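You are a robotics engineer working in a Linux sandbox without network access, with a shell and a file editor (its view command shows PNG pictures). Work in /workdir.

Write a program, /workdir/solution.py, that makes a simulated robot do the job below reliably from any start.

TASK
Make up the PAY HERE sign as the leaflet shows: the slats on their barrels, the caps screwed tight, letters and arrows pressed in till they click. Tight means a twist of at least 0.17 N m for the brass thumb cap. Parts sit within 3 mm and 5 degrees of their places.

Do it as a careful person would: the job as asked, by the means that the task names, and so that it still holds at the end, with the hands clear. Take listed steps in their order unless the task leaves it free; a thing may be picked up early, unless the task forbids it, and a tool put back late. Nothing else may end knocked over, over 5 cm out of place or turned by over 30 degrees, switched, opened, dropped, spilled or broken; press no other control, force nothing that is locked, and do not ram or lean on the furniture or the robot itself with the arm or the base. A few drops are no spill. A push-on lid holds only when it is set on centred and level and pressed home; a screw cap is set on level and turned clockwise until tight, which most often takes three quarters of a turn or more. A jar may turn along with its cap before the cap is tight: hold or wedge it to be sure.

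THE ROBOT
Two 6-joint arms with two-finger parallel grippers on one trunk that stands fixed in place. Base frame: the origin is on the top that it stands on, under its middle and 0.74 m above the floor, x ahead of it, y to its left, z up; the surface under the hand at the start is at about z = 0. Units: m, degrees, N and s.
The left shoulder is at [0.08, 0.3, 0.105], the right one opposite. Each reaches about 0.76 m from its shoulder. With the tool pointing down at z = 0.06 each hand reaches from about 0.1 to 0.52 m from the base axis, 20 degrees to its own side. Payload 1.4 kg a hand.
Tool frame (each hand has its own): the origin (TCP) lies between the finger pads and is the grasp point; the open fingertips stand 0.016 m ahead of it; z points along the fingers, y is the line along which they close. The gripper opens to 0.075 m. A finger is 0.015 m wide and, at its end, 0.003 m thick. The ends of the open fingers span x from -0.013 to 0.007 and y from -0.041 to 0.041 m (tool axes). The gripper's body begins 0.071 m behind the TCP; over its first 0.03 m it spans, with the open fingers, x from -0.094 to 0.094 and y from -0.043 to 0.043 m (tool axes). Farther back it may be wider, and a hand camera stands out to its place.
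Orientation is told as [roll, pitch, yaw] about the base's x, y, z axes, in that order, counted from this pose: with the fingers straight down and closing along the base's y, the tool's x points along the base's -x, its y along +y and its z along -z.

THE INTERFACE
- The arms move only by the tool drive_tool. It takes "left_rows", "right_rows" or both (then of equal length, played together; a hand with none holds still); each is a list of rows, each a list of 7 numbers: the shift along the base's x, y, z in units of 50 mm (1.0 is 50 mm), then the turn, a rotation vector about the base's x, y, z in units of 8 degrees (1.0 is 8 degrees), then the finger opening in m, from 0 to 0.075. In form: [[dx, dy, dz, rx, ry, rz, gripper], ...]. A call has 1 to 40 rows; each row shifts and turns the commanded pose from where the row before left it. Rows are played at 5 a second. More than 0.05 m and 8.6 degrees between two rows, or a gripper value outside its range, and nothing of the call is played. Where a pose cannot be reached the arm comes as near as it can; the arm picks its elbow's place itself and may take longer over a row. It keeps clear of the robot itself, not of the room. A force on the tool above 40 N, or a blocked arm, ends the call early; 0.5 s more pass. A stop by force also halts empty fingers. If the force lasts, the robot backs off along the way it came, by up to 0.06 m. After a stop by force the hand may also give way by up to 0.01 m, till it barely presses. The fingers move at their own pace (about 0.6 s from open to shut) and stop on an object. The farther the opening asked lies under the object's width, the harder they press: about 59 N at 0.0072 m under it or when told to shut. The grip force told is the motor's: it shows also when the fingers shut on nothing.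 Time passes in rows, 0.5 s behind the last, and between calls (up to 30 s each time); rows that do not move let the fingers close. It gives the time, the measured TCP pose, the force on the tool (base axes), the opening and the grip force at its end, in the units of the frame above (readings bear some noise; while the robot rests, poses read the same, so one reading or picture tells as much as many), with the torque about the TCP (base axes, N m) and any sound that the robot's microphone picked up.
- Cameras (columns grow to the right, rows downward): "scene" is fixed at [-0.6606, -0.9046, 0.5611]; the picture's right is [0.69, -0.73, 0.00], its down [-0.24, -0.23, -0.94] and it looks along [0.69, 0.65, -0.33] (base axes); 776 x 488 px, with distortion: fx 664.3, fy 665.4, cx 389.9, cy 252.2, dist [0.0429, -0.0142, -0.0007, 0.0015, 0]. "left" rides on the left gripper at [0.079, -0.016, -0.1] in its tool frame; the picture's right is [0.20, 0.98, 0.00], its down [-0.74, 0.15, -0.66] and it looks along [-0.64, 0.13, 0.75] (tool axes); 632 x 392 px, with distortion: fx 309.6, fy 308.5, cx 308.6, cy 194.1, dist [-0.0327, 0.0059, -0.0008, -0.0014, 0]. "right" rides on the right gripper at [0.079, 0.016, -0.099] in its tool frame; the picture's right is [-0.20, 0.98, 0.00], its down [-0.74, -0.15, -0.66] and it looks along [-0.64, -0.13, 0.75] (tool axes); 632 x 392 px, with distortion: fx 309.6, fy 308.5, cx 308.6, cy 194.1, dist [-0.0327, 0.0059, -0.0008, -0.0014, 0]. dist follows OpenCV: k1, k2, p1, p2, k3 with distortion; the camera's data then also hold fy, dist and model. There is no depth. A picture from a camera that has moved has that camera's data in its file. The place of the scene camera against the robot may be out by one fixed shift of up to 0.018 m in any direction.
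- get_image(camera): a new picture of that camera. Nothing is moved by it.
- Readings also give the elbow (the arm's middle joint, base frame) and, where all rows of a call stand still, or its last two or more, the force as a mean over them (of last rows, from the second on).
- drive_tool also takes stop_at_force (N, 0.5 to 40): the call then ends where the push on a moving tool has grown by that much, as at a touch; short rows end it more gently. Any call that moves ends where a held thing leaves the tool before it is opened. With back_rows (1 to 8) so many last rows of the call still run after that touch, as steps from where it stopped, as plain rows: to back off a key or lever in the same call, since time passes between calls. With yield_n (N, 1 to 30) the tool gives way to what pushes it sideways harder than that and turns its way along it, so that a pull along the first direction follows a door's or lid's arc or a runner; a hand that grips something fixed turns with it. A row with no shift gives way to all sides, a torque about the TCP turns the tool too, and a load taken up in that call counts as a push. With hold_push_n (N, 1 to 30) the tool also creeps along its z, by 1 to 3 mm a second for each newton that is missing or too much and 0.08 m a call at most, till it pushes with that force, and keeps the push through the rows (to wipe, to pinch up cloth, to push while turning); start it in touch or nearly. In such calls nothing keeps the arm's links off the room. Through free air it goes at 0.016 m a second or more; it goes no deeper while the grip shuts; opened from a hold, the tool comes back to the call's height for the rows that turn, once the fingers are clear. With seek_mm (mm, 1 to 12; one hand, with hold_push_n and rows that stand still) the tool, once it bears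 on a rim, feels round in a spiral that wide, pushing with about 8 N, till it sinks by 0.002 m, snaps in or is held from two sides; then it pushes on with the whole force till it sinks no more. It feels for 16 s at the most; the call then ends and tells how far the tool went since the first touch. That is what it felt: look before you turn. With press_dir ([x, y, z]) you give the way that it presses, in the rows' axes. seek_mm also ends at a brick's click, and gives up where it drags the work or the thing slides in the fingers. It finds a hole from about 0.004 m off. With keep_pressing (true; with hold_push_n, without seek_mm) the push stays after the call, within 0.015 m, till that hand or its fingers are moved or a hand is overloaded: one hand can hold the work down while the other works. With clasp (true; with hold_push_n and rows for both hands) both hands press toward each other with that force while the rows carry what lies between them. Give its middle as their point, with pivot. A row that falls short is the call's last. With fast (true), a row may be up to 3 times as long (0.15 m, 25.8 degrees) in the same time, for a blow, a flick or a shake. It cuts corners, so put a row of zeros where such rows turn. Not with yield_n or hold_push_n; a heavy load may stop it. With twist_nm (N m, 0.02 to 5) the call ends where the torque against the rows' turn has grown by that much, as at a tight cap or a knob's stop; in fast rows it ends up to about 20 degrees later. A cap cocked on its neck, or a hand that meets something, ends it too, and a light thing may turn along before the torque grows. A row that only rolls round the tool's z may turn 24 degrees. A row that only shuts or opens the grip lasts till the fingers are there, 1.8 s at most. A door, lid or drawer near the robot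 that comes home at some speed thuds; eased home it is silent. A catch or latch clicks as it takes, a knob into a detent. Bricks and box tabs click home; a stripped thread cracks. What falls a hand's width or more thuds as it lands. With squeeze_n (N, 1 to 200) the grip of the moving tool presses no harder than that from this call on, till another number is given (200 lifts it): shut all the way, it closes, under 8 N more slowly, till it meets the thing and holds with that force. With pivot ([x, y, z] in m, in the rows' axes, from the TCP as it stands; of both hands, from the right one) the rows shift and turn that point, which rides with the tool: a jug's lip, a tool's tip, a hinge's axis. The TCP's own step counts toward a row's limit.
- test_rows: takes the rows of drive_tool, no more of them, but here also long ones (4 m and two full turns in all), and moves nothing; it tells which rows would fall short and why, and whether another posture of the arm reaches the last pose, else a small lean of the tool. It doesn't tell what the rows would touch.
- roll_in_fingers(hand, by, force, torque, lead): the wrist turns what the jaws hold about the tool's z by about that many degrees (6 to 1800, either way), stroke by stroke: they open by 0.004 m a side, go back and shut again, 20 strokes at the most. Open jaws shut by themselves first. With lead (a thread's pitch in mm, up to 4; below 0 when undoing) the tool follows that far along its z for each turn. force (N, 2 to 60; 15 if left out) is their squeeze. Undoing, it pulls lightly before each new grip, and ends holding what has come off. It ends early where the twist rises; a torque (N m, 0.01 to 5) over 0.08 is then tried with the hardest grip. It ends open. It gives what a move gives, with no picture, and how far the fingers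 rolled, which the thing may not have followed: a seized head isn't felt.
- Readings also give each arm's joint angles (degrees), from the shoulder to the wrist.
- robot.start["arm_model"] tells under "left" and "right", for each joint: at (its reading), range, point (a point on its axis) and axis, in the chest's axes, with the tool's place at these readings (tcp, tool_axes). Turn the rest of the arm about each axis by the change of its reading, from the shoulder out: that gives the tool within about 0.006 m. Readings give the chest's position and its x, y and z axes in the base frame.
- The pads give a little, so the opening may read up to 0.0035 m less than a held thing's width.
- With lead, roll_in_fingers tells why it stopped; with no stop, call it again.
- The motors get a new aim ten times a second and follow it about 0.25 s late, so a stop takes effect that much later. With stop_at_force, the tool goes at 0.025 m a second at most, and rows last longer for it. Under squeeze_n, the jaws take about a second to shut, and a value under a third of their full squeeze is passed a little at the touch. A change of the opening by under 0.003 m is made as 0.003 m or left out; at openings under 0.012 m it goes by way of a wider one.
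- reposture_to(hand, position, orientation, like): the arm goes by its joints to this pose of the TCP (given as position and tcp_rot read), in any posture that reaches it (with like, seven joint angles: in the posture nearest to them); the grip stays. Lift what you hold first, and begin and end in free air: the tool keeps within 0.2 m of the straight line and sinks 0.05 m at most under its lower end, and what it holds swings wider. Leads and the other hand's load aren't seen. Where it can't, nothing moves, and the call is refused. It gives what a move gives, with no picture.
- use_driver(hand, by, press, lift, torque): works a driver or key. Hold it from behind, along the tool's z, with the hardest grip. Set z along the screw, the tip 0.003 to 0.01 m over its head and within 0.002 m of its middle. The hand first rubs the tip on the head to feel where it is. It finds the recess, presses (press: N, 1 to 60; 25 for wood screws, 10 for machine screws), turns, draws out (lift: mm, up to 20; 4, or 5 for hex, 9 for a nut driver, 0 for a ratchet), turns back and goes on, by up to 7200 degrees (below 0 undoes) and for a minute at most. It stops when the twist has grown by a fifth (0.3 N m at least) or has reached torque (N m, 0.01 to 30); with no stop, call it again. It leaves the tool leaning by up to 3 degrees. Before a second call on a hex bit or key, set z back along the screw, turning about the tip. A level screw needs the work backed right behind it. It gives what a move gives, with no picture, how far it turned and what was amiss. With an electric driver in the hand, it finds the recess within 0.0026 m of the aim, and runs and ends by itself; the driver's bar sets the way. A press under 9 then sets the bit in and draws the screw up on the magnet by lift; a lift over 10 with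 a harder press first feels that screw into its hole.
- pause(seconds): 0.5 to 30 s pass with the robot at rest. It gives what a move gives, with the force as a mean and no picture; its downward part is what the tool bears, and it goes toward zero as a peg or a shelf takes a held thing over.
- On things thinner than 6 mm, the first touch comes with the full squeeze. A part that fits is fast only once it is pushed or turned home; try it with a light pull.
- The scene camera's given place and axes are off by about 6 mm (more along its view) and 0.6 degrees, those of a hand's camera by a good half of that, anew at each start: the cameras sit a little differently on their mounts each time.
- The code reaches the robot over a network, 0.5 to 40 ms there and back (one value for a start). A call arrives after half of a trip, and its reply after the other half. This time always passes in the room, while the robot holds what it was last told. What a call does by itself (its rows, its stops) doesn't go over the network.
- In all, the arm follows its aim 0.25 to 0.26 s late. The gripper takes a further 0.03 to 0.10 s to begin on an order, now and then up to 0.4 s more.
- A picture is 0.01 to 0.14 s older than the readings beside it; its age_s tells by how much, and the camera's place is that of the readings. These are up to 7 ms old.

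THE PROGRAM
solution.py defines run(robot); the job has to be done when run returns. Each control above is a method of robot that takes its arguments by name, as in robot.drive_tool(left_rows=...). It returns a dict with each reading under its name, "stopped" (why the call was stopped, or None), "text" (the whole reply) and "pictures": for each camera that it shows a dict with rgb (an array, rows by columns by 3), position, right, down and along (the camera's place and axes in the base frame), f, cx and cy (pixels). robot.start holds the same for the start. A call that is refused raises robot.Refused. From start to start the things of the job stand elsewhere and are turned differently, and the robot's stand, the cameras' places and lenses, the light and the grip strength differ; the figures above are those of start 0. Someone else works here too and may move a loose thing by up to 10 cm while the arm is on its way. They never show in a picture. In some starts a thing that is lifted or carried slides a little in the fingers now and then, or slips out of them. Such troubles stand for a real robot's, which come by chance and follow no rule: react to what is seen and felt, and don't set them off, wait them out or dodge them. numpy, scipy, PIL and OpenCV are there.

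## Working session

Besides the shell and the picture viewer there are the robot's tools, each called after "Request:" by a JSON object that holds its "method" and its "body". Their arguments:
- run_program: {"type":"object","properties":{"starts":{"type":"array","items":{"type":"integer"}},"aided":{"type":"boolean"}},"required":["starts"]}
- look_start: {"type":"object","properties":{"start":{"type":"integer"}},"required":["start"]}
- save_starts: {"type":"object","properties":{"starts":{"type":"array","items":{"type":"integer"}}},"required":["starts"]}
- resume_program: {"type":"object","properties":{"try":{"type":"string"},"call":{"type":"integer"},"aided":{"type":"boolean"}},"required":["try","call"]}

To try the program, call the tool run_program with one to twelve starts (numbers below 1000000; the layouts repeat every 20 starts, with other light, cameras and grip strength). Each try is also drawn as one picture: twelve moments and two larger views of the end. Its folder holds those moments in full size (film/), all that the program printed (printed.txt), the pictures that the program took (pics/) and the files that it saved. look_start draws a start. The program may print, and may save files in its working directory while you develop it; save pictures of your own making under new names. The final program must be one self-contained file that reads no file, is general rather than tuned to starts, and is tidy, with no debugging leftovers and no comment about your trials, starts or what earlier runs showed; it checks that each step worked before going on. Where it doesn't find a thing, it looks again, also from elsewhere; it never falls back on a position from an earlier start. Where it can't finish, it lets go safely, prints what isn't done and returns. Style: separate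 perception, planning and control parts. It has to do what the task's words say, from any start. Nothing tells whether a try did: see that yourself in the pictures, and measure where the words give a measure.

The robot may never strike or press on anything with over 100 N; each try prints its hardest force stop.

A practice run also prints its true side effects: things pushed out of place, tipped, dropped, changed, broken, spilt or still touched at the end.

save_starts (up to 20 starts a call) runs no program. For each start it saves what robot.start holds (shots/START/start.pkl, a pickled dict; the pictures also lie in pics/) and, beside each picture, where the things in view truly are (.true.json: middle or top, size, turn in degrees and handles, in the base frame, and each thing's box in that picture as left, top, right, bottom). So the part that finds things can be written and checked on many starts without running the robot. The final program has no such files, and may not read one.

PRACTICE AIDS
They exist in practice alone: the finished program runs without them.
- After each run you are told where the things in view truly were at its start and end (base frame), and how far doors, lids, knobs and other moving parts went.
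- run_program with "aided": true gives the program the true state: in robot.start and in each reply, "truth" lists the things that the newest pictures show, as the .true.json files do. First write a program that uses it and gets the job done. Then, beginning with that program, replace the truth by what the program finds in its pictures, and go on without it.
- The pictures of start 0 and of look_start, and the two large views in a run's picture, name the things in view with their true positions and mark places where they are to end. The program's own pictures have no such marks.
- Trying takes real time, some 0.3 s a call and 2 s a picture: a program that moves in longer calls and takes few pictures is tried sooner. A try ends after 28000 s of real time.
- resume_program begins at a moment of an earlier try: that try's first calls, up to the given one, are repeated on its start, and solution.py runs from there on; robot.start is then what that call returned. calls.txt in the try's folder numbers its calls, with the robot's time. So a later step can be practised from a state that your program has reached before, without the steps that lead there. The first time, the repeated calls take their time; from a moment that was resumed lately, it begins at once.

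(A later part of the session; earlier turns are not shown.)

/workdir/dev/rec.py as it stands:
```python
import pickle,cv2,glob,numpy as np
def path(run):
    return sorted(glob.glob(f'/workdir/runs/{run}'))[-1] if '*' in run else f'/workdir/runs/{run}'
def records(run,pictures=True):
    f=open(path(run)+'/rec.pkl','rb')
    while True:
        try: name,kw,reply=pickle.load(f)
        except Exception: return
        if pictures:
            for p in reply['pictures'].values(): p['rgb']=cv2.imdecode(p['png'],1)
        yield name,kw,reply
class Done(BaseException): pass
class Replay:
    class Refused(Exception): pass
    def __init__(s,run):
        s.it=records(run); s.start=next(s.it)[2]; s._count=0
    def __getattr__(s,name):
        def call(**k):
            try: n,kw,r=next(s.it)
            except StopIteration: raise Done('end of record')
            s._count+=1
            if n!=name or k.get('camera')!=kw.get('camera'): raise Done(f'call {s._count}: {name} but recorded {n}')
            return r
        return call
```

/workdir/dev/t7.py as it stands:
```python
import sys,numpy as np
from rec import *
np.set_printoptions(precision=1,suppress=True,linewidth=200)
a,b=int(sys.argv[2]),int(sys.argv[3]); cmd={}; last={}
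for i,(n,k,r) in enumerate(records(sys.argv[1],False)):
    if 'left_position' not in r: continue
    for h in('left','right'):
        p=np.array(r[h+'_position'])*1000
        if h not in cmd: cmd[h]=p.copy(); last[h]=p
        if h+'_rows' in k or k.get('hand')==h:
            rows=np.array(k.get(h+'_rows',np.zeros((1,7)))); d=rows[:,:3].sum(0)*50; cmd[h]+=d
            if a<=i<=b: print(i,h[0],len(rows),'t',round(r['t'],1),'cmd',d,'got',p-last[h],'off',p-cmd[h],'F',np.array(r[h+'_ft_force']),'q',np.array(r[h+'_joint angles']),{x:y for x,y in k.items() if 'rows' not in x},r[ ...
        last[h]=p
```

Request:
{"method": "run_program", "body": {"starts": [1,3,5,7]}}

```text
start 1: the program ran to its end; ended at 307 s after 184 calls; force stops 0; side effects: none; picture: runs/009_start1/film.png
truly, at the start (base frame, m): brass barrel middle [0.113, -0.059, 0.01], turned 168.0 degrees; brass barrel middle [0.277, -0.19, 0.01], turned -115.0 degrees; brass barrel middle [0.193, -0.24, 0.01], turned 97.0 degrees; brass barrel middle [0.394, -0.251, 0.01], turned -77.0 degrees; oak slat middle [0.366, 0.385, 0.006], turned 2.0 degrees; walnut slat middle [0.362, -0.076, 0.006], turned 1.0 degrees; brass thumb cap middle [0.46, -0.142, 0.007], turned 5.0 degrees; brass thumb cap middle [0.136, -0.119, 0.007], turned -164.0 degrees; brass thumb cap middle [0.444, 0.111, 0.007], turned -130.0 degrees; brass thumb cap middle [0.085, 0.064, 0.007], turned 13.0 degrees; red arrow middle [0.313, 0.678, 0.01], turned -111.0 degrees; p-shaped letter middle [0.534, 0.661, 0.01], turned 67.0 degrees; a-shaped letter middle [0.504, 0.557, 0.009], turned 38.0 degrees; y-shaped letter middle [0.42, 0.466, 0.014], turned -90.0 degrees; red arrow middle [0.167,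 0.448, 0.01], turned -124.0 degrees; h-shaped letter middle [0.146, 0.652, 0.01], turned -157.0 degrees
truly, at the end (base frame, m): brass barrel middle [0.352, 0.268, 0.027], turned -148.0 degrees; brass barrel middle [0.21, -0.245, 0.009], turned 78.0 degrees; brass barrel middle [0.277, 0.014, 0.028], turned 144.0 degrees; oak slat middle [0.366, 0.385, 0.006], turned 2.0 degrees; walnut slat middle [0.362, -0.076, 0.006], turned 1.0 degrees; brass thumb cap middle [0.136, -0.119, 0.007], turned -164.0 degrees; brass thumb cap middle [0.444, 0.111, 0.007], turned -130.0 degrees; brass thumb cap middle [0.085, 0.064, 0.007], turned 13.0 degrees; red arrow middle [0.313, 0.678, 0.01], turned -111.0 degrees; p-shaped letter middle [0.534, 0.661, 0.01], turned 67.0 degrees; a-shaped letter middle [0.504, 0.557, 0.009], turned 38.0 degrees; y-shaped letter middle [0.42, 0.466, 0.014], turned -90.0 degrees; red arrow middle [0.167, 0.448, 0.01], turned -124.0 degrees; h-shaped letter middle [0.146, 0.652, 0.01], turned -157.0 degrees; e-shaped letter middle [0.079, 0.499, 0.01], turned 82.0 degrees; r-shaped letter middle [0.345, 0.585, 0.014], turned -90.0 degrees

start 3: the program ran to its end; ended at 1174 s after 678 calls; force stops 0; side effects: none; picture: runs/009_start3/film.png
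truly, at the start (base frame, m): brass barrel middle [0.424, -0.597, 0.01], turned -21.0 degrees; brass barrel middle [0.436, -0.215, 0.01], turned 102.0 degrees; brass barrel middle [0.454, -0.27, 0.01], turned 92.0 degrees; oak slat middle [0.323, 0.115, 0.006], turned 0.0 degrees; walnut slat middle [0.33, -0.326, 0.006], turned 0.0 degrees; brass thumb cap middle [0.181, -0.411, 0.007], turned -40.0 degrees; brass thumb cap middle [0.428, -0.427, 0.007], turned 112.0 degrees; brass thumb cap middle [0.032, -0.464, 0.007], turned -164.0 degrees; brass thumb cap middle [0.141, -0.273, 0.007], turned 173.0 degrees; red arrow middle [0.127, 0.066, 0.01], turned -5.0 degrees; p-shaped letter middle [0.363, 0.346, 0.014], turned -88.0 degrees; a-shaped letter middle [0.46, 0.234, 0.009], turned -160.0 degrees; y-shaped letter middle [0.334, 0.418, 0.009], turned -160.0 degrees; red arrow middle [0.464, 0.32, 0.01], turned -140.0 degrees; h-shaped letter middle [0.131, 0.215, 0.01], turned 58.0 degrees; e-shaped letter middle [0.475, 0.404, 0.01], turned 139.0 degrees
truly, at the end (base frame, m): brass barrel middle [0.304, 0.036, 0.028], turned 162.0 degrees; brass barrel middle [0.227, 0.036, 0.028], turned 152.0 degrees; oak slat middle [0.303, -0.1, 0.044], turned -90.0 degrees; walnut slat middle [0.226, -0.099, 0.044], turned -90.0 degrees; brass thumb cap middle [0.181, -0.411, 0.007], turned -40.0 degrees; brass thumb cap middle [0.428, -0.427, 0.007], turned 112.0 degrees; brass thumb cap middle [0.032, -0.464, 0.007], turned -164.0 degrees; brass thumb cap middle [0.225, -0.235, 0.06], turned 21.0 degrees; red arrow middle [0.302, -0.007, 0.057], turned -100.0 degrees; p-shaped letter middle [0.303, -0.052, 0.052], turned -91.0 degrees; a-shaped letter middle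 [0.303, -0.1, 0.053], turned -91.0 degrees; y-shaped letter middle [0.295, -0.138, 0.059], turned -116.0 degrees; red arrow middle [0.302, -0.196, 0.052], turned -91.0 degrees; h-shaped letter middle [0.131, 0.215, 0.01], turned 58.0 degrees; e-shaped letter middle [0.227, 0.144, 0.01], turned 6.0 degrees; r-shaped letter middle [0.226, -0.123, 0.053], turned -90.0 degrees

start 5: the program ran to its end; ended at 1262 s after 557 calls; force stops 0; side effects: none; picture: runs/009_start5/film.png
truly, at the start (base frame, m): brass barrel middle [0.478, 0.215, 0.01], turned -85.0 degrees; brass barrel middle [0.463, 0.112, 0.01], turned 127.0 degrees; brass barrel middle [0.397, -0.173, 0.01], turned 76.0 degrees; brass barrel middle [0.441, 0.057, 0.01], turned 116.0 degrees; oak slat middle [0.38, 0.376, 0.006], turned 0.0 degrees; walnut slat middle [0.339, -0.078, 0.006], turned 1.0 degrees; brass thumb cap middle [0.159, 0.112, 0.007], turned 63.0 degrees; brass thumb cap middle [0.116, -0.176, 0.007], turned 90.0 degrees; brass thumb cap middle [0.52, -0.181, 0.007], turned -41.0 degrees; brass thumb cap middle [0.494, 0.039, 0.007], turned 92.0 degrees; red arrow middle [0.414, 0.659, 0.01], turned -155.0 degrees; p-shaped letter middle [0.162, 0.564, 0.01], turned -142.0 degrees; a-shaped letter middle [0.27, 0.526, 0.014], turned -90.0 degrees; y-shaped letter middle [0.505, 0.449, 0.009], turned -150.0 degrees; red arrow middle [0.27, 0.586, 0.014], turned -90.0 degrees; h-shaped letter middle [0.458, 0.273, 0.01], turned 4.0 degrees
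truly, at the end (base frame, m): brass barrel middle [0.422, 0.134, 0.01], turned -86.0 degrees; brass barrel middle [0.413, 0.226, 0.009], turned -163.0 degrees; brass barrel middle [0.354, 0.014, 0.028], turned 100.0 degrees; brass barrel middle [0.441, 0.058, 0.01], turned 116.0 degrees; oak slat middle [0.354, 0.15, 0.035], turned -90.0 degrees; walnut slat middle [0.277, 0.151, 0.024], turned -90.0 degrees; brass thumb cap middle [0.312, 0.291, 0.03], turned -77.0 degrees; brass thumb cap middle [0.277, 0.286, 0.061], turned 54.0 degrees; brass thumb cap middle [0.278, 0.014, 0.062], turned -24.0 degrees; brass thumb cap middle [0.371, 0.02, 0.058], turned 173.0 degrees; red arrow middle [0.352, 0.057, 0.057], turned -99.0 degrees; p-shaped letter middle [0.354, 0.199, 0.041], turned -89.0 degrees; a-shaped letter middle [0.354, 0.151, 0.043], turned -90.0 degrees; y-shaped letter middle [0.354, 0.103, 0.046], turned -91.0 degrees; red arrow middle [0.354, 0.247, 0.037], turned -90.0 degrees; h-shaped letter middle [0.277, 0.223, 0.033], turned -91.0 degrees

start 7: the program ran to its end; ended at 1413 s after 627 calls; force stops 0; side effects: none; picture: runs/009_start7/film.png
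truly, at the start (base frame, m): brass barrel middle [0.37, -0.22, 0.01], turned -154.0 degrees; brass barrel middle [0.121, -0.17, 0.01], turned -167.0 degrees; brass barrel middle [0.458, 0.032, 0.01], turned 120.0 degrees; brass barrel middle [0.18, -0.015, 0.01], turned 20.0 degrees; oak slat middle [0.364, 0.384, 0.006], turned -179.0 degrees; walnut slat middle [0.399, -0.065, 0.006], turned -1.0 degrees; brass thumb cap middle [0.344, -0.134, 0.007], turned 145.0 degrees; brass thumb cap middle [0.193, -0.149, 0.007], turned 82.0 degrees; brass thumb cap middle [0.47, -0.198, 0.007], turned 58.0 degrees; brass thumb cap middle [0.354, -0.359, 0.007], turned -83.0 degrees; red arrow middle [0.468, 0.212, 0.01], turned -78.0 degrees; p-shaped letter middle [0.541, 0.578, 0.01], turned 170.0 degrees; y-shaped letter middle [0.42, 0.466, 0.014], turned -90.0 degrees; red arrow middle [0.115, 0.489, 0.01], turned 159.0 degrees; h-shaped letter middle [0.27, 0.466, 0.014], turned -90.0 degrees; e-shaped letter middle [0.488, 0.299, 0.01], turned 108.0 degrees
truly, at the end (base frame, m): brass barrel middle [0.37, -0.22, 0.01], turned -154.0 degrees; brass barrel middle [0.12, -0.174, 0.01], turned -165.0 degrees; brass barrel middle [0.327, 0.267, 0.028], turned -23.0 degrees; brass barrel middle [0.162, 0.269, 0.009], turned -83.0 degrees; oak slat middle [0.355, 0.152, 0.036], turned -89.0 degrees; walnut slat middle [0.278, 0.151, 0.024], turned -89.0 degrees; brass thumb cap middle [0.352, 0.288, 0.062], turned 39.0 degrees; brass thumb cap middle [0.316, 0.307, 0.025], turned -21.0 degrees; brass thumb cap middle [0.356, 0.016, 0.062], turned 36.0 degrees; brass thumb cap middle [0.276, 0.287, 0.057], turned 139.0 degrees; red arrow middle [0.461, 0.16,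 0.009], turned -71.0 degrees; p-shaped letter middle [0.353, 0.191, 0.052], turned -90.0 degrees; a-shaped letter middle [0.355, 0.151, 0.045], turned -89.0 degrees; y-shaped letter middle [0.356, 0.103, 0.042], turned -89.0 degrees; red arrow middle [0.357, 0.239, 0.057], turned -94.0 degrees; h-shaped letter middle [0.277, 0.223, 0.032], turned -89.0 degrees
```

```bash
cd /workdir; grep -v "track\|feel \|relocate\|aim\|at grasp" runs/009_start3/log.txt | cut -c1-330
```

```text
c52 [('P', 0.99), ('E', 0.98), ('Y', 1.0), ('R', 0.98), ('H', 1.0), ('A', 1.0), ('E', 0.98), ('arrow', 0.96), ('barrel', 0.98), ('arrow', 0.98), ('cap', 0.85), ('cap', 0.97), ('barrel', 0.94), ('barrel', 0.94), ('cap', 0.92), ('barrel', 0.93), ('cap', 0.94)]
c52 CHECKPOINT 0
c52 PLAN barrel right 0.83 True tilt 0.00 width 20.00
c60 gripped 18.80 of 20.00 52.10 [-0.4 -0.1  0.4 -0.1 -0.1  0.1] F [ 1.  -0.2  0.5]
c69 seek barrel [ 0.8 -0.6 -2.2 -0.5 -0.7 -0.1] F [-3.5 -2.9  7.4] M [-8.  5.  0.] t 114.10 the right tool went since the first touch: [0.0002, 0.0004, 0.0]
c70 after [ 0.5  0.5 -0.9 -0.  -0.4  0. ]
c73 CHECK 0.65 [ 0.9 -0.5  0.6  0.1 -0.  -0. ]
c73 PLAN barrel right 0.73 True tilt 0.00 width 20.00
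c84 gripped 18.60 of 20.00 52.20 [ 0.5 -0.1  0.9 -0.1  0.2 -0. ] F [1.  0.  0.2]
c93 seek barrel [ 1.3 -1.1  0.2 -1.1  0.5 -0.8] F [-1.9  0.5  7.5] M [9. 1. 4.] t 155.90 the right tool went since the first touch: [0.0001, -0.0001, 0.0001]
c94 after [ 0.6  0.   0.1 -1.1  0.7 -0.3]
c97 CHECK 0.57 [-0.  -0.8  1.   0.4  0.  -0.3]
c97 PLAN barrel right 0.77 True tilt 0.00 width 20.00
c107 gripped 18.20 of 20.00 52.40 [-0.4 -0.4  0.9  0.2 -0.2 -0.2] F [ 0.8  0.  -0.6]
c116 seek barrel [-0.2 -0.4 -0.2 -0.  -0.2  0.2] F [-1.   0.5 -0.7] M [-1.  1. -2.] t 181.20 the right tool went since the first touch: [-0.0005, -0.0002, -0.0277] | stopped in row 3 (right hand): it sank and bears again, or is held from two sides; the commanded pose is now the measured one STOP stopped in row 3 (right hand): it
c117 after [-0.4  0.6  0.1  0.8 -0.7 -0. ]
c120 CHECK 0.62 [ 0.   0.4  0.4  0.5 -0.1 -0.2]
c120 PLAN barrel right 0.83 True tilt 0.00 width 20.00
c129 gripped 18.40 of 20.00 52.50 [ 0.3 -0.3  0.5 -0.1 -0.1 -0. ] F [ 0.8 -0.9  1.2]
c136 seek barrel [ 1.7 -0.5  0.2  0.3  0.8 -0.2] F [-1.1  2.   7.6] M [-8. -7.  5.] t 222.30 the right tool went since the first touch: [0.0004, -0.0002, 0.0001]
c137 after [ 1.1  0.3  0.5  0.4  0.9 -0.1]
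c140 CHECK 0.56 [ 0.5 -0.1  0.2  0.5 -0.4 -1.3]
c140 CHECKPOINT 4
c140 PLAN oak right 2.02 True tilt 0.00 width 56.00
c150 gripped 55.40 of 56.00 52.50 [-0.1 -0.2 -0.4 -0.   0.2  0.1] F [2.  0.9 1.3]
c152 route right 1 1 spare -20.86
c163 seek oak [-1.   0.7 -1.8  0.4 -0.9 -0.2] F [-1.9 -3.2  7.9] M [28.  4. 14.] t 269.30 the right tool went since the first touch: [0.0004, 0.0, -0.0004]
c164 after [-1.2  0.9 -0.1 -0.2  0.3  0.2]
c167 CHECK [-0.2  0.7  0.5 -0.3  0.2  0.1] set()
c167 PLAN walnut right 9.84 False tilt 0.00 width 56.00
c178 gripped 55.40 of 56.00 51.40 [0.4 0.4 1.2 0.1 0.2 0.1] F [-0.4  0.2  0.9]
c184 setdown [ 0.6 -1.8 -0.6 -0.1 -0.1  0. ] 
c187 PLAN walnut right 0.73 True tilt 0.00 width 56.00
c196 gripped 55.40 of 56.00 51.60 [ 0.6 -0.3  1.3  0.1  0.2  0.2] F [ 0.2  0.  -0.6]
c198 route right 1 1 spare -5.55
c203 seek walnut [-1.3  1.2 -1.3  0.3  0.   0.1] F [-0.3 -3.2  7.1] M [20.  6.  5.] t 335.20 the right tool went since the first touch: [0.0001, 0.0, -0.0002]
c204 after [-1.3  0.8 -0.7  0.1  0.6  0.2]
c207 CHECK [-0.9  0.7 -0.2 -0.4  0.5  0.2] set()
c207 CHECKPOINT 6
c207 PLAN cap right 2.83 True tilt 0.00 width 25.00
c217 SETBACK the fingers did not get round the cap
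c220 PLAN cap right 11.82 False tilt -12.00 width 25.00
c230 SETBACK the fingers did not get round the cap
c233 PLAN cap right 11.81 False tilt -12.00 width 25.00
c243 SETBACK the fingers did not get round the cap
c246 PLAN cap right 11.74 False tilt -12.00 width 25.00
c256 SETBACK the fingers did not get round the cap
c259 PLAN cap right 2.75 True tilt 0.00 width 25.00
c269 SETBACK the fingers did not get round the cap
c272 PLAN cap right 11.74 False tilt -12.00 width 25.00
c282 SETBACK the fingers did not get round the cap
c285 PLAN cap right 11.77 False tilt -12.00 width 25.00
c295 SETBACK the fingers did not get round the cap
c298 PLAN cap right 2.78 True tilt 0.00 width 25.00
c308 SETBACK the fingers did not get round the cap
c311 PLAN cap right 11.77 False tilt -12.00 width 25.00
c321 SETBACK the fingers did not get round the cap
c324 PLAN cap right 11.74 False tilt -12.00 width 25.00
c334 SETBACK the fingers did not get round the cap
c337 PLAN cap right 11.74 False tilt -12.00 width 25.00
c344 gripped 23.60 of 25.00 52.10 [-1.   0.3  0.5 -0.3  0.   0.1] F [-0.3  0.2  0.8]
c350 setdown [ 0.5  0.1  1.   0.2 -0.7 -0.2] stops so far: 1
c353 PLAN cap right 0.05 True tilt 0.00 width 25.00
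c362 gripped 23.60 of 25.00 51.80 [-0.6 -0.4  0.3 -0.2 -0.2  0.1] F [ 0.  -0.2 -0.4]
c373 seek cap [ 0.8 -1.6  3.9  0.2  0.6  0. ] F [-1.   1.2  5.8] M [-7.  4.  3.] t 535.40 the right tool went since the first touch: [-0.0001, 0.0, -0.0006] | stops so far: 1
c374 after [ 0.8 -0.1  4.7 -0.2  0.4  0.2]
c375 roll [  3.1   3.6   3.1  -4.6   4.3 -98.1] w 74.80 F [0.3 0.1 0.6] M [-2. -5.  2.] t 599.00 stops so far: 1 | fingers rolled: 281.0 | strokes: 4
c377 roll [  2.8   2.3   1.7  -4.5   4.8 -96.9] w 75.00 F [ 1.4  0.1 -0.6] M [0. 1. 1.] t 661.20 stops so far: 1 | fingers rolled: 100.0 | strokes: 2
c379 roll [   1.8    1.9   -1.7   -5.5    6.1 -118.9] w 74.80 F [0.6 0.5 0.5] M [-2.  5.  1.] t 725.20 stops so far: 1 | fingers rolled: 181.0 | strokes: 3
c383 CHECK 0.84 [-1.5  0.3  2.5 -0.5 -3.2 -0.3]
c383 CHECKPOINT 10
c383 PLAN arrow right 0.18 True tilt 0.00 width 12.40
c394 gripped 11.00 of 12.40 52.00 [ 0.4  0.7  1.4 -0.2  0.2 -0. ] F [-0.5  0.9  0.5]
c407 seek arrow [-0.6  1.3  3.5 -1.4  2.5  0.3] F [-2.4 -1.9  9.6] M [ 0.  2. 13.] t 771.50 the right tool went since the first touch: [0.0005, 0.0002, -0.0001] | stops so far: 1
c408 after [-0.6  0.2  5.3 -1.   2.1  0.3]
c411 CHECK 0.99 [-1.7 -1.   5.6  0.3  0.7  0.4]
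c411 PLAN P left 0.82 True tilt 0.00 width 44.00
c423 gripped 42.80 of 44.00 52.00 [-0.9  0.9 -0.3 -0.1  0.1 -0.1] F [0.6 0.4 1. ]
c425 route left 1 1 spare -3.91
c431 seek P [-0.   0.3 -1.2  1.3 -0.7 -0.3] F [ 1.  -2.2  2.5] M [-4.  2. -6.] t 813.60 the left tool went since the first touch: [0.0004, -0.0013, -0.0077] | heard: snap | stops so far: 1 | stopped in row 3 (left hand): it sank and bears again, or is held from two sides; the commanded pose is now the measured one STOP stopped i
c432 after [-0.2  0.1 -0.5  1.3 -0.2 -0.1]
c435 CHECK 0.99 [-0.4  0.2 -0.1  1.1  0.9  0.3]
c435 PLAN A left 13.08 False tilt 20.00 width 44.00
c445 gripped 43.00 of 44.00 52.50 [ 0.7  0.   0.6 -0.2  0.2  0.1] F [-1.7  0.2 -0.8]
c451 setdown [-2.2 -0.8  1.2  0.3  0.3 -0.4] stops so far: 1
c454 PLAN A right 5.31 True tilt 10.00 width 44.00
c465 gripped 42.80 of 44.00 52.60 [-0.3 -0.3 -0.5 -0.2  0.  -0. ] F [0.9 1.4 0. ]
c467 route right 1 1 spare -6.71
c472 seek A [ 1.4  1.   1.1  1.2  1.4 -0.4] F [ 1.5  0.8 11.1] M [-6. 11.  4.] t 883.10 the right tool went since the first touch: [0.0003, 0.0, -0.0004] | stops so far: 1
c473 after [ 0.6  0.4  2.   0.7 -0.9 -0.9]
c476 CHECK 1.00 [ 0.3 -0.   1.9 -0.3 -0.5 -0. ]
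c476 PLAN Y left 6.66 True tilt -12.00 width 10.30
c488 gripped 9.00 of 10.30 51.60 [-0.3 -0.7 -0.8  0.2 -0.1  0. ] F [-0.2 -0.2  1. ]
c490 route left 1 1 spare -4.92
c505 seek Y [-0.   1.4 12.3  4.7 -4.6 -0.7] F [-2.2  1.5  8.9] M [ 0. -3.  5.] t 940.10 the left tool went since the first touch: [0.0002, 0.0002, -0.0014] | stops so far: 1
c506 after [ 1.2  0.7 15.1  5.9 -4.4 -0.7]
c509 CHECK 0.18 [-2.9 -3.3 -1.  -1.4 -0.4 -4.1]
c509 PLAN arrow left 10.47 False tilt 0.00 width 12.40
c519 SETBACK the fingers did not get round the arrow
c522 PLAN arrow left 11.20 False tilt 0.00 width 12.40
c533 gripped 11.00 of 12.40 51.80 [ 0.1  0.5 -1.6 -0.3  0.2  0.2] F [ 1.5 -0.4  2.6]
c539 setdown [ 0.2  0.4 -1.7  0.3 -0.1  0.1] stops so far: 1
c542 PLAN arrow right 0.80 True tilt 0.00 width 12.40
c552 gripped 11.00 of 12.40 51.90 [ 0.1 -0.   1.3 -0.1 -0.1 -0.1] F [ 0.3 -1.7 -0.4]
c554 route right 1 1 spare -10.13
c560 seek arrow [ 0.6  0.6 -1.9 -0.5  1.1 -1.1] F [-0.5  0.1 -1.7] M [-13.   7.  -1.] t 1014.80 the right tool went since the first touch: [0.0, -0.0003, -0.0076] | heard: snap | stops so far: 1 | stopped in row 3 (right hand): it sank and bears again, or is held from two sides; the commanded pose is now the measured one STOP st
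c561 after [ 1.2  1.  -2.6  0.6  1.7 -0.6]
c564 CHECK 0.76 [ 0.8  1.8 -4.8  1.8  1.1 -0. ]
c564 PLAN H left 0.68 True tilt 0.00 width 44.00
c575 SETBACK the fingers did not get round the H
c578 PLAN H left 0.67 True tilt 0.00 width 44.00
c588 SETBACK the fingers did not get round the H
c591 PLAN H left 0.67 True tilt 0.00 width 44.00
c601 SETBACK the fingers did not get round the H
c604 PLAN E left 0.50 True tilt 0.00 width 44.00
c611 gripped 43.00 of 44.00 52.00 [0.1 0.5 0.7 0.  0.4 0.1] F [0.6 0.6 0.6]
c622 seek E [-1.5  1.5 -0.2  1.  -1.3  0.1] F [-0.7  1.2  9.2] M [6. 2. 7.] t 1087.60 the left tool went since the first touch: [0.0001, 0.0003, -0.0001] | stops so far: 1
c623 after [-1.3  0.1  1.6  0.9 -1.4  0. ]
c626 CHECK 1.00 [-0.4  0.   2.1  0.4  2.8  0.5]
c626 PLAN R left 2.62 True tilt 0.00 width 32.20
c635 gripped 30.40 of 32.20 52.00 [-0.8  0.7  0.7 -0.2 -0.  -0.3] F [0.9 0.3 1.3]
c637 route left 1 1 spare -5.22
c652 seek R [-1.4  1.8  3.8  1.4 -2.2 -0.8] F [ 0.6 -2.2  0.3] M [ 7.  6. -4.] t 1138.00 the left tool went since the first touch: [0.0008, 0.0005, -0.0052] | stops so far: 1 | stopped in row 3 (left hand): it sank and bears again, or is held from two sides; the commanded pose is now the measured one STOP stopped in row 3 (left 
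c653 after [-1.2  0.6  3.6 -0.4 -3.5  0.3]
c656 CHECK 0.99 [ 0.3  0.1  1.3 -0.7 -0.2  0.4]
c656 PLAN E left 11.21 False tilt 0.00 width 25.80
c665 gripped 26.80 of 25.80 52.10 [-0.4 -0.3 -1.6  0.1 -0.2  0. ] F [2.8 1.1 0.6]
c671 setdown [ 0.4 -0.1  0.3 -0.5  0.1 -0.4] stops so far: 1
c674 SETBACK the E is not where it was
```

```bash
cd /workdir && grep -B4 "did not get round" runs/009_start3/log.txt | grep "at grasp\|SETB" | cut -c1-200 | head -40; cd dev; python3 t7.py 009_start3 210 217;  python3 t7.py 009_start3 370 381; python3 t7.py 009_start3 568 575; python3 - <<'E'
from rec import *
for i,(n,k,r) in enumerate(records('009_start3',False)):
    if i in (375,): print(r['text'])
E
```

```text
c215 at grasp [ -3.2   6.4 -50.    1.2  -0.3  -6.1] F [ 0.6  0.9 -0.4]
c217 SETBACK the fingers did not get round the cap
c228 at grasp [ 15.9   5.1 -66.2   2.9  -8.5 -12.1] F [-0.1  0.5  0.4]
c230 SETBACK the fingers did not get round the cap
c241 at grasp [ 11.1   3.4 -55.4   1.5  -6.   -2.1] F [-0.6  0.1  1.3]
c243 SETBACK the fingers did not get round the cap
c254 at grasp [ 15.7   3.9 -71.3   2.4  -6.4 -10. ] F [-0.3  0.1 -0.5]
c256 SETBACK the fingers did not get round the cap
c267 at grasp [ -2.9   2.9 -76.1   0.6   5.4   1.9] F [-0.2  0.3  0.3]
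c269 SETBACK the fingers did not get round the cap
c280 at grasp [ 16.9   2.  -69.6   1.4  -6.6  -9.9] F [0.1 0.8 1. ]
c282 SETBACK the fingers did not get round the cap
c293 at grasp [ 14.4   2.2 -63.4   1.3  -5.2  -2.3] F [1.2 0.1 0.2]
c295 SETBACK the fingers did not get round the cap
c306 at grasp [ -1.5   2.2 -79.8   0.1   5.7   1.8] F [0.9 0.5 0. ]
c308 SETBACK the fingers did not get round the cap
c319 at grasp [ 19.8   4.6 -82.4   2.9  -5.6 -11.4] F [0.4 0.3 0.4]
c321 SETBACK the fingers did not get round the cap
c332 at grasp [ 14.7   3.1 -66.6   1.4  -4.1  -2.2] F [0.8 0.1 0.9]
c334 SETBACK the fingers did not get round the cap
c517 at grasp [-0.2  0.8 -6.3 -0.4  0.2 -0.1] F [1.8 0.2 3.7]
c519 SETBACK the fingers did not get round the arrow
c573 at grasp [ -2.   -2.9 -48.1   1.   -1.2   0.4] F [1.1 0.4 0.6]
c575 SETBACK the fingers did not get round the H
c586 at grasp [  1.3  -0.7 -48.3   0.1  -0.3  -0.1] F [-1.5  0.3 -0.9]
c588 SETBACK the fingers did not get round the H
c599 at grasp [  1.6  -0.8 -48.5  -0.2  -0.1   0.2] F [-0.1 -0.1  0.1]
c601 SETBACK the fingers did not get round the H
210 r 4 t 342.4 cmd [ -7.8  -5.4 -36.7] got [-2.4 -0.7 -4.7] off [  29.2   21.3 -265.3] F [ 0.5  0.3 -0.4] q [  7.8 -33.9   0.  140.2  72.4  89.2  25.7] {} 
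212 r 4 t 343.3 cmd [ -4.8  -4.6 -34. ] got [0. 0. 0.] off [  34.    25.9 -231.3] F [0.8 0.2 0.6] q [  7.8 -33.9   0.  140.2  72.4  89.2  25.7] {} 
213 r 4 t 344.0 cmd [ -4.8  -4.6 -34. ] got [0. 0. 0.] off [  38.8   30.6 -197.3] F [ 0.4 -0.4  0.4] q [  7.8 -33.9   0.  140.2  72.4  89.2  25.7] {} 
214 r 4 t 344.8 cmd [ -4.8  -4.6 -34. ] got [0. 0. 0.] off [  43.6   35.2 -163.3] F [-0.3  0.4  1.3] q [  7.8 -33.9   0.  140.2  72.4  89.2  25.7] {} 
215 r 10 t 345.5 cmd [ -4.7  -4.7 -50. ] got [0. 0. 0.] off [  48.4   39.9 -113.3] F [ 0.6  0.9 -0.4] q [  7.8 -33.9   0.  140.2  72.4  89.2  25.7] {} 
216 r 5 t 346.3 cmd [ -4.7  -4.7 -50. ] got [0. 0. 0.] off [ 53.1  44.6 -63.2] F [0.3 1.  0. ] q [  7.8 -33.9   0.  140.2  72.4  89.2  25.7] {} 
217 r 5 t 347.0 cmd [ -4.7  -4.7 -50. ] got [0. 0. 0.] off [ 57.8  49.3 -13.2] F [ 0.8 -0.3 -0.5] q [  7.8 -33.9   0.  140.2  72.4  89.2  25.7] {} 
370 r 2 t 516.5 cmd [ 0.3  0.8 -0.3] got [-0.6  0.4 -0.3] off [ 150.   213.7 3946.6] F [-1.  -1.3 -1.3] q [ 18.6  -8.9   0.  122.9  67.2  87.6   5.6] {} 
371 r 2 t 517.5 cmd [0.9 0.3 0. ] got [ 1.3  0.6 -0.1] off [ 150.4  214.  3946.4] F [ 0.1  0.3 -0.1] q [ 18.7  -7.9   0.  122.2  67.6  87.6   5.3] {} 
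373 r 3 t 535.4 cmd [0. 0. 0.] got [ 1.6 -0.9 -8.5] off [ 152.   213.1 3937.9] F [-1.   1.2  5.8] q [ 18.3  -6.4   0.  123.1  66.1  87.6   5.2] {'hold_push_n': 5, 'press_dir': [0, 0, -1], 'seek_mm': 3} 
375 r 1 t 599.0 cmd [0. 0. 0.] got [-1.   0.9  0.5] off [ 151.   214.  3938.4] F [0.3 0.1 0.6] q [  6.5 -19.3   0.  132.5  69.   88.3  91.9] {'hand': 'right', 'by': 720, 'force': 20, 'torque': 0.25, 'lead': 1.25} 
377 r 1 t 661.2 cmd [0. 0. 0.] got [ 1.2  0.1 -1.2] off [ 152.2  214.1 3937.2] F [ 1.4  0.1 -0.6] q [  6.2 -18.1   0.  132.1  68.8  88.1  90.4] {'hand': 'right', 'by': 720, 'force': 20, 'torque': 0.25, 'lead': 1.25} 
379 r 1 t 725.2 cmd [0. 0. 0.] got [-0.9 -0.9 -3. ] off [ 151.3  213.2 3934.2] F [0.6 0.5 0.5] q [  7.2 -22.3   0.  135.3  69.8  88.1 113.6] {'hand': 'right', 'by': 720, 'force': 20, 'torque': 0.25, 'lead': 1.25} 
381 r 1 t 726.3 cmd [0. 0. 0.] got [1.9 0.3 0.2] off [ 153.2  213.5 3934.4] F [-0.1  0.7 -0.2] q [  7.3 -22.3   0.  135.3  69.4  88.1 113.6] {} 
568 l 4 t 1026.8 cmd [  4.9   1.2 -32.5] got [ 0.2 -0.2 -1.5] off [-15.7  11.8 -31.6] F [ 1.5  1.1 -1.3] q [ 75.6 -30.5   0.  137.5  72.2  88.3 -46.8] {} 
570 l 4 t 1027.8 cmd [  4.2   1.4 -32.8] got [ 0.   0.4 -0.7] off [-20.   10.8   0.5] F [ 0.2 -2.   1.5] q [ 75.5 -30.5   0.  137.7  72.   88.3 -46.8] {} 
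571 l 4 t 1028.5 cmd [  4.3   1.1 -32.1] got [-0.1  0.1  0. ] off [-24.3   9.8  32.6] F [ 0.7  0.2 -0.3] q [ 75.5 -30.5   0.  137.7  72.   88.3 -46.8] {} 
572 l 4 t 1029.2 cmd [  4.4   1.  -32.1] got [0. 0. 0.] off [-28.7   8.8  64.7] F [ 0.2 -1.   0.1] q [ 75.5 -30.5   0.  137.7  72.   88.3 -46.8] {} 
573 l 10 t 1030.0 cmd [  4.2   0.8 -48.1] got [0. 0. 0.] off [-32.9   8.1 112.8] F [1.1 0.4 0.6] q [ 75.5 -30.5   0.  137.7  72.   88.3 -46.8] {} 
574 l 5 t 1030.7 cmd [  4.2   0.8 -48.1] got [0. 0. 0.] off [-37.1   7.3 160.9] F [1.  0.6 0.4] q [ 75.5 -30.5   0.  137.7  72.   88.3 -46.8] {} 
575 l 5 t 1031.5 cmd [  4.2   0.8 -48.1] got [0. 0. 0.] off [-41.4   6.6 209. ] F [-0.1  0.5  0.4] q [ 75.5 -30.5   0.  137.7  72.   88.3 -46.8] {} 
t: 599.0
left_position: [0.1653, 0.4505, 0.1029]
left_tcp_rot: [-0.3, 5.0, 54.8]
left_ft_force: [0.8, 0.1, 0.0]
left_mean force: [0.03, 0.18, 0.02]
left_moment: [0.02, -0.04, -0.01]
left_width: 0.0
left_grasp_force: 39.4
left_joint angles: [-55.2, -4.8, 0.0, 115.3, 74.5, 89.7, -0.4]
left_elbow: [0.0592, 0.2981, 0.368]
right_position: [0.2273, -0.2318, 0.0739]
right_tcp_rot: [-2.3, 1.6, -85.4]
right_ft_force: [0.3, 0.1, 0.6]
right_mean force: [0.2, 0.05, 0.57]
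right_moment: [-0.02, -0.05, 0.02]
right_width: 0.0748
right_grasp_force: 0.0
right_joint angles: [6.5, -19.3, 0.0, 132.5, 69.0, 88.3, 91.9]
right_elbow: [-0.0071, -0.308, 0.354]
chest position: [0.0003, -0.0, 0.105]
chest axes: [[1.0, 0.0, 0.0], [0.0, 1.0, 0.0], [0.0, 0.0, 1.0]]
stops so far: 1
fingers rolled: 281.0
strokes: 4
```

```bash
cd /workdir && for s in 1 5 7; do echo == $s; grep -v "track\|feel \|relocate\|aim\|at grasp\|gripped\|route\|after" runs/009_start$s/log.txt | sed 's/the \(left\|right\) tool went since the first touch//; s/stops so far: [0-9]*//; s/stopped in row.*bears again.*/SANK/; s/ M \[[^]]*\]//' | cut -c1-170 | head -75; done
```

```text
== 1
c52 [('A', 1.0), ('Y', 1.0), ('R', 0.98), ('E', 0.96), ('cap', 0.97), ('barrel', 0.97), ('E', 0.96), ('P', 0.99), ('H', 0.99), ('arrow', 0.96), ('arrow', 0.93), ('cap', 0
c52 CHECKPOINT 0
c52 PLAN barrel left 0.04 True tilt 0.00 width 20.00
c71 seek barrel [-0.2 -0.8 38.3 -2.   1.8 -0.8] F [0.1 1.2 8.5] t 115.10 : [0.0004, 0.0, 0.0002]
c75 CHECK 0.12 [-2.8 -0.5 -1.6  2.4 -2.1 -0.1]
c75 PLAN barrel right 0.86 True tilt 0.00 width 20.00
c95 seek barrel [ 0.3 -0.1  0.9  0.2 -0.4 -0.2] F [ 1.3 -0.1 -1.5] t 154.90 : [-0.0002, -0.0006, -0.0279] | SANK
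c99 CHECK 0.54 [ 0.3 -0.1  1.   1.4 -0.6 -0.4]
c99 PLAN barrel left 7.00 True tilt -12.00 width 20.00
c110 SETBACK the fingers did not get round the barrel
c113 PLAN barrel right 10.01 False tilt 0.00 width 20.00
c127 SETBACK the barrel does not sit in the fingers as it should
c130 PLAN barrel right 9.32 False tilt 0.00 width 20.00
c141 SETBACK the barrel does not sit in the fingers as it should
c144 PLAN barrel right 0.76 True tilt 0.00 width 20.00
c167 seek barrel [-0.9  0.4  0.3 -1.8  0.3 -0.4] F [0.  0.7 7.5] t 287.30 : [0.0001, 0.0, 0.0001]
c171 CHECK 0.55 [-0.2 -0.   0.   1.6  0.3  2.7]
c171 CHECKPOINT 4
c171 PLAN oak left 0.74 True tilt 0.00 width 56.00
c182 SETBACK the fingers did not get round the oak
== 5
c52 [('E', 0.96), ('arrow', 0.73), ('H', 0.98), ('Y', 1.0), ('E', 0.96), ('cap', 0.94), ('barrel', 0.86), ('cap', 0.98), ('barrel', 0.94), ('P', 0.99), ('R', 0.99), ('A',
c52 CHECKPOINT 0
c52 PLAN barrel left 0.78 True tilt 0.00 width 20.00
c56 SETBACK the barrel is not where it was
c59 PLAN barrel left 0.82 True tilt 0.00 width 20.00
c74 SETBACK the barrel does not sit in the fingers as it should
c77 PLAN barrel left 0.83 True tilt 0.00 width 20.00
c90 SETBACK the barrel does not sit in the fingers as it should
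c93 PLAN barrel right 0.90 True tilt 0.00 width 20.00
c113 seek barrel [ 0.5  0.7 -0.7  0.7 -0.7  0.3] F [ 0.5 -1.8  6.6] t 164.30 : [0.0, 0.0001, 0.0]
c117 CHECK 0.63 [ 0.4  0.7  0.9 -0.4  0.2 -2.5]
c117 CHECKPOINT 4
c117 PLAN oak left 0.07 True tilt 0.00 width 56.00
c138 seek oak [-0.6  1.8 -9.5  1.9  0.1  0.3] F [-1.4 -2.   7.4] t 210.70 : [-0.0001, -0.0001, 0.0]
c142 CHECK [-1.6  1.4 -9.7  1.6 -4.1  0.2] set()
c142 PLAN walnut left 4.83 True tilt 10.00 width 56.00
c161 seek walnut [  0.5   0.2 -20.5   1.7  -0.5   0.3] F [-0.8  1.8  6.7] t 254.20 : [-0.0002, -0.0002, -0.0005]
c165 CHECK [  0.3   0.  -20.6  -0.2  -0.4  -0.1] set()
c165 CHECKPOINT 6
c165 PLAN cap left 0.04 True tilt 0.00 width 25.00
c177 SETBACK the cap does not sit in the fingers as it should
c180 PLAN cap left 0.93 True tilt 0.00 width 25.00
c194 SETBACK the cap does not sit in the fingers as it should
c197 PLAN cap left 26.40 True tilt 0.00 width 25.00
c199 SETBACK the cap is not where it was
c202 PLAN cap left 25.62 True tilt 0.00 width 25.00
c225 seek cap [ 0.   1.1  8.3 -4.2 -2.1 -1.3] F [-3.3  1.5  4.4] t 369.90 : [0.0, 0.0002, -0.0004]
c227 roll [  0.7   0.8   5.9   1.   -4.2 134.3] w 0.70 F [-0.7  1.6 -0.2] t 440.40 fingers rolled: 201.0 | strokes: 3 | stopped: the grip shut on nothing STOP the grip sh
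c229 roll [ -0.   -0.2   4.5   1.4  -3.7 134.2] w 0.70 F [-0.9  1.4 -0.3] t 442.60 fingers rolled: 0.0 | strokes: 0 | stopped: the jaws are shut, and hold nothing STOP th
c231 roll [ -1.1   0.1   3.9   0.8  -4.1 134.3] w 0.70 F [0.2 0.5 0.4] t 444.70 fingers rolled: 0.0 | strokes: 0 | stopped: the jaws are shut, and hold nothing STOP the j
c235 CHECK 0.02 [-1.8  2.1 -0.9  0.2  1.   0. ]
c235 PLAN cap left 0.48 True tilt 0.00 width 25.00
c245 SETBACK the fingers did not get round the cap
c248 PLAN cap left 0.35 True tilt 0.00 width 25.00
c272 seek cap [ 1.6  0.   3.9 -0.5  0.7  0.1] F [-1.8  1.3  6.4] t 503.30 : [0.0, 0.0, -0.0007]
c274 roll [   0.8    4.1    3.1  -10.9   -3.  -127.3] w 74.90 F [ 0.8 -0.6  1. ] t 564.80 fingers rolled: 281.0 | strokes: 4
c276 roll [   0.9   -2.4    5.4  -10.6   -1.8 -130.1] w 74.90 F [-0.1 -0.1 -0.2] t 638.20 fingers rolled: 3.0 | strokes: 3
c278 roll [ -7.4   0.1 -17.3  -6.1  -0.5 -79.7] w 74.90 F [-0.7 -0.7  0.1] t 716.80 fingers rolled: 108.0 | strokes: 3
c282 CHECK 0.77 [ 0.4 -1.4  2.4  3.4  2.6 -0. ]
c282 PLAN cap right 0.15 True tilt 0.00 width 25.00
c303 seek cap [0.7 1.1 1.6 0.6 0.2 0.1] F [-1.1 -3.2  5.2] t 761.50 : [0.0, 0.0001, -0.0014]
c305 roll [ -0.8  -4.5  30.3  -1.2   1.9 -27.4] w 0.00 F [-0.3  0.2  0. ] t 843.10 fingers rolled: 18.0 | strokes: 2 | stopped: the grip shut on nothing STOP the grip shu
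c307 roll [ -2.2  -4.7  31.7  -1.4   1.8 -27.5] w 0.00 F [ 0.1  0.  -0.2] t 845.20 fingers rolled: 0.0 | strokes: 0 | stopped: the jaws are shut, and hold nothing STOP th
c309 roll [ -2.3  -4.6  31.8  -1.5   1.8 -27.5] w 0.00 F [0.2 0.6 0.2] t 847.40 fingers rolled: 0.0 | strokes: 0 | stopped: the jaws are shut, and hold nothing STOP the j
c313 CHECK 0.81 [-1.4 -0.8  1.5  1.2 -0.6  0.1]
c313 CHECKPOINT 10
c313 PLAN arrow left 38.31 True tilt 0.00 width 44.00
c335 seek arrow [ 2.2  1.6  3.3  0.7 -0.6 -0.1] F [-0.4  3.7 11.2] t 891.90 : [0.0004, -0.0002, -0.0001]
c339 CHECK 1.00 [-0.2  0.4  0.6 -1.4  2.   1.1]
c339 PLAN P left 34.10 True tilt 0.00 width 44.00
c358 seek P [ 2.4  1.7  6.3  0.5 -1.7 -0.9] F [-4.3  2.1  8.8] t 933.50 : [0.0004, -0.0004, 0.0]
c362 CHECK 0.00 [0. 0. 0. 0. 0. 0.]
c362 PLAN A left 28.47 True tilt 0.00 width 44.00
c384 seek A [ 2.6  0.3  0.7  1.3 -1.9  0.2] F [ 0.5 -0.5  0.4] t 964.10 : [-0.0007, -0.0012, -0.0081] | heard: snap | SANK
c388 CHECK 1.00 [ 0.3  0.1 -0.2 -0.5 -0.6  0.2]
c388 PLAN Y left 37.17 False tilt 30.00 width 44.00
c404 setdown [-0.9 -2.6 -0.6 -0.2 -0.2 -0.1] 
c407 PLAN Y left 21.83 True tilt 0.00 width 44.00
c427 seek Y [-0.1  0.2 -0.6  1.9  1.9  0.7] F [-0.1 -0.8  0.4] t 1037.10 : [-0.0004, 0.0005, -0.0081] | heard: snap | SANK
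c431 CHECK 0.98 [ 0.6 -0.4 -0.4  1.8  0.9 -0.6]
c431 PLAN arrow left 18.54 True tilt 0.00 width 12.40
c455 seek arrow [ 1.3 -0.8  3.7 -0.8 -0.3 -0.5] F [-3.8  4.3  6.8] t 1084.00 : [0.0004, -0.0003, 0.0]
c459 CHECK 0.33 [ 1.8 -2.5  9.3 -5.9  0.5  3.6]
c459 PLAN H left 0.06 True tilt 0.00 width 32.60
c478 seek H [-1.1 -0.4  0.2 -0.3  0.6 -0.6] F [ 1.2  1.4 10.8] t 1125.90 : [0.0002, 0.0, -0.0001]
c482 CHECK 1.00 [ 0.7 -0.5  1.1 -1.1  0.5 -0.6]
c482 PLAN E left 9.71 True tilt 20.00 width 25.80
c504 seek E [ 1.5  2.   6.6  6.5 -3.2 -0.6] F [-1.3 -0.3  9.7] t 1169.90 : [-0.0001, 0.0001, 0.0008]
c508 CHECK 0.72 [-0.5  3.5 -1.   0.9  0.2  0.1]
c508 PLAN R left 0.02 True tilt 0.00 width 44.00
c531 seek R [ 0.4  0.5  0.8  0.2 -0.4 -0.9] F [-2.  -0.4  9.1] t 1213.00 : [0.0003, 0.0003, -0.0003]
c535 CHECK 1.00 [-0.4 -0.2  2.  -0.4  0.8 -0.6]
c535 PLAN E left 11.92 True tilt 20.00 width 25.80
c552 seek E [ 1.7  0.1  7.5  6.4 -3.4 -0.2] F [0.6 0.2 8.5] t 1256.20 : [-0.0001, -0.0001, 0.0008]
c556 CHECK 0.78 [ 0.2  4.3 -1.3  1.4  0.5  0.4]
== 7
c52 [('Y', 1.0), ('E', 0.96), ('A', 1.0), ('arrow', 0.98), ('barrel', 0.96), ('cap', 0.99), ('cap', 0.98), ('cap', 0.98), ('H', 0.99), ('arrow', 0.97), ('P', 1.0), ('R', 
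c52 CHECKPOINT 0
c52 PLAN barrel left 0.92 True tilt 0.00 width 20.00
c69 seek barrel [-0.7  0.5 35.  -2.   2.3 -0.3] F [0.6 0.2 7.9] t 112.90 : [0.0004, 0.0, -0.0004]
c73 CHECK 0.04 [-0.9  1.5 -1.4  0.2 -0.4  0. ]
c73 PLAN barrel right 0.76 True tilt 0.00 width 20.00
c86 SETBACK the barrel does not sit in the fingers as it should
c89 PLAN barrel right 0.76 True tilt 0.00 width 20.00
c102 SETBACK the barrel does not sit in the fingers as it should
c105 PLAN barrel right 0.76 True tilt 0.00 width 20.00
c118 SETBACK the barrel does not sit in the fingers as it should
c121 PLAN barrel left 0.74 True tilt 0.00 width 20.00
c145 seek barrel [ 0.3 -0.4 35.   0.   0.5 -0.3] F [-1.2  1.2  8.3] t 208.30 : [0.0003, -0.0001, 0.0]
c149 CHECK -2.64 [-1.8  3.1 -0.3 -0.1  0.1  0. ]
c149 PLAN barrel right 0.73 True tilt 0.00 width 20.00
c162 SETBACK the barrel does not sit in the fingers as it should
c165 PLAN barrel right 0.73 True tilt 0.00 width 20.00
c174 SETBACK the barrel does not sit in the fingers as it should
c177 PLAN barrel right 0.73 True tilt 0.00 width 20.00
c189 SETBACK the barrel does not sit in the fingers as it should
c192 CHECKPOINT 4
c192 PLAN oak left 0.54 True tilt 0.00 width 56.00
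c216 seek oak [ 0.3  1.2 -0.1 -0.4  0.1 -0.4] F [ 0.2  0.3 -0.1] t 285.10 : [0.001, -0.0004, -0.0125] | SANK
c220 CHECK [ 0.2  1.9 -0.7 -0.1  5.6 -0.5] set()
c220 PLAN walnut left 5.87 True tilt 10.00 width 56.00
c241 seek walnut [ -0.6   1.5 -21.4  -0.    0.1  -0.2] F [ 1.  -0.5 -0.6] t 315.60 : [0.0009, 0.0007, -0.0387] | SANK
c245 CHECK [ -0.    2.1 -22.8   0.1  -1.   -0.4] set()
c245 CHECKPOINT 6
c245 PLAN cap right 38.22 False tilt 0.00 width 25.00
c262 setdown [-0.3 -0.8 -1.2  0.4 -0.4  0.4] 
c265 PLAN cap left 29.06 True tilt 0.00 width 25.00
c285 SETBACK the cap does not sit in the fingers as it should
c288 PLAN cap left 29.49 True tilt 0.00 width 25.00
c303 SETBACK the cap does not sit in the fingers as it should
c306 PLAN cap right 33.61 True tilt 0.00 width 25.00
c331 seek cap [ 1.8  0.7  4.6 -0.2 -1.4  0.7] F [-0.9 -2.5  4.7] t 487.10 : [0.0001, 0.0003, -0.0001]
c333 roll [  3.8  -2.9  -0.8   1.9   1.5 -74.3] w 75.00 F [0.4 0.5 1. ] t 562.20 fingers rolled: 64.0 | strokes: 4
c335 roll [  3.7  -3.9  -3.7   2.1   1.5 -52.5] w 74.40 F [ 0.3  1.1 -0.6] t 633.20 fingers rolled: 24.0 | strokes: 3
c337 roll [  2.4  -4.6 -10.9   1.8   1.2 -58.2] w 75.00 F [-0.6 -0.3  0.6] t 697.20 fingers rolled: 16.0 | strokes: 2
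c341 CHECK 0.86 [-0.7 -1.6  3.7  2.  -1.8  0.1]
c341 PLAN cap right 9.65 False tilt 0.00 width 25.00
c358 setdown [ 0.5 -0.3 -1.5 -0.2 -0.1  0.1] 
c361 PLAN cap left 0.07 True tilt 0.00 width 25.00
c384 seek cap [-1.5 -0.6  2.8  0.  -0.6  0.3] F [-0.1 -1.   6.7] t 779.10 : [0.0001, 0.0003, -0.0001]
c386 roll [  0.7  -1.5  -0.5  -1.3  -1.4 -88.1] w 74.70 F [0.4 0.7 0. ] t 838.60 fingers rolled: 450.0 | strokes: 4
c388 roll [ -0.2  -1.7   2.2  -1.2  -1.3 -97.9] w 74.70 F [ 0.3 -0.1 -0.4] t 911.40 fingers rolled: 550.0 | strokes: 4
c390 roll [ -2.8  -0.3   1.9  -1.2  -0.8 -96.9] w 75.00 F [ 0.9 -0.3  0.3] t 1028.70 fingers rolled: 510.0 | strokes: 5
c394 CHECK 0.80 [-2.7 -0.  -2.8 -1.2  0.2  1.2]
c394 CHECKPOINT 10
c394 PLAN arrow left 20.76 True tilt 0.00 width 44.00
c398 SETBACK the arrow is not where it was
c401 PLAN arrow left 20.48 True tilt 0.00 width 44.00
c417 seek arrow [ 0.2  0.9  4.5  2.  -2.1 -1.4] F [-2.1  0.5  9.9] t 1081.60 : [0.0003, -0.0001, 0.0]
c421 CHECK 0.33 [ 3.7 -0.3 -1.2 -1.1 -0.8 -2. ]
c421 PLAN P left 38.03 False tilt 30.00 width 44.00
c437 setdown [-0.2 -1.1 -1.  -0.2  0.   0.2] 
c440 PLAN P left 22.17 True tilt 0.00 width 44.00
c463 seek P [-1.   1.1  5.9  1.2 -2.4  0.1] F [-1.4 -0.6  9. ] t 1150.90 : [0.0001, 0.0002, 0.0002]
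c467 CHECK 0.36 [ 5.  -2.6  2.4 -0.7  3.6  1.9]
c467 PLAN A left 29.03 True tilt 0.00 width 44.00
c489 seek A [ 0.4  0.3 -0.1  1.5 -0.7 -0.7] F [-2.2  2.2  8.1] t 1190.80 : [0.0002, 0.0001, -0.0002]
c493 CHECK 1.00 [-1.6  0.4  0.7 -0.9 -0.2  0.2]
c493 PLAN Y left 34.74 True tilt 0.00 width 44.00
c518 seek Y [-1.1  1.9  6.2  1.1 -0.8 -0.2] F [-2.6  0.6  9.1] t 1239.60 : [0.0002, 0.0004, -0.0002]
c522 CHECK 0.00 [0. 0. 0. 0. 0. 0.]
c522 PLAN H left 0.02 True tilt 0.00 width 32.60
c547 seek H [ 0.2  0.3  0.6 -0.9  0.2 -0.4] F [-0.7  0.2 -0.3] t 1270.50 : [-0.0003, 0.0007, -0.006] | heard: snap | SANK
c551 CHECK 1.00 [ 0.4 -0.4 -0.3 -1.2  0.6 -0.3]
c551 PLAN E left 0.81 True tilt 0.00 width 44.00
c571 seek E [-1.   0.4  1.  -0.   1.2  0.5] F [-0.7 -0.7 10.5] t 1314.90 : [0.0004, -0.0002, -0.0001]
c575 CHECK 1.00 [-1.5  0.   2.6 -0.   3.   0.2]
c575 PLAN R left 0.12 True tilt 0.00 width 44.00
c597 seek R [ 0.4  1.4  8.3  0.1 -0.6 -0.9] F [-1.7  0.8  8.5] t 1364.50 : [0.0006, 0.0, -0.0004]
c601 CHECK 1.00 [-0.7  0.1  2.   0.   0.8  0.2]
c601 PLAN E left 1.22 True tilt 0.00 width 25.80
```

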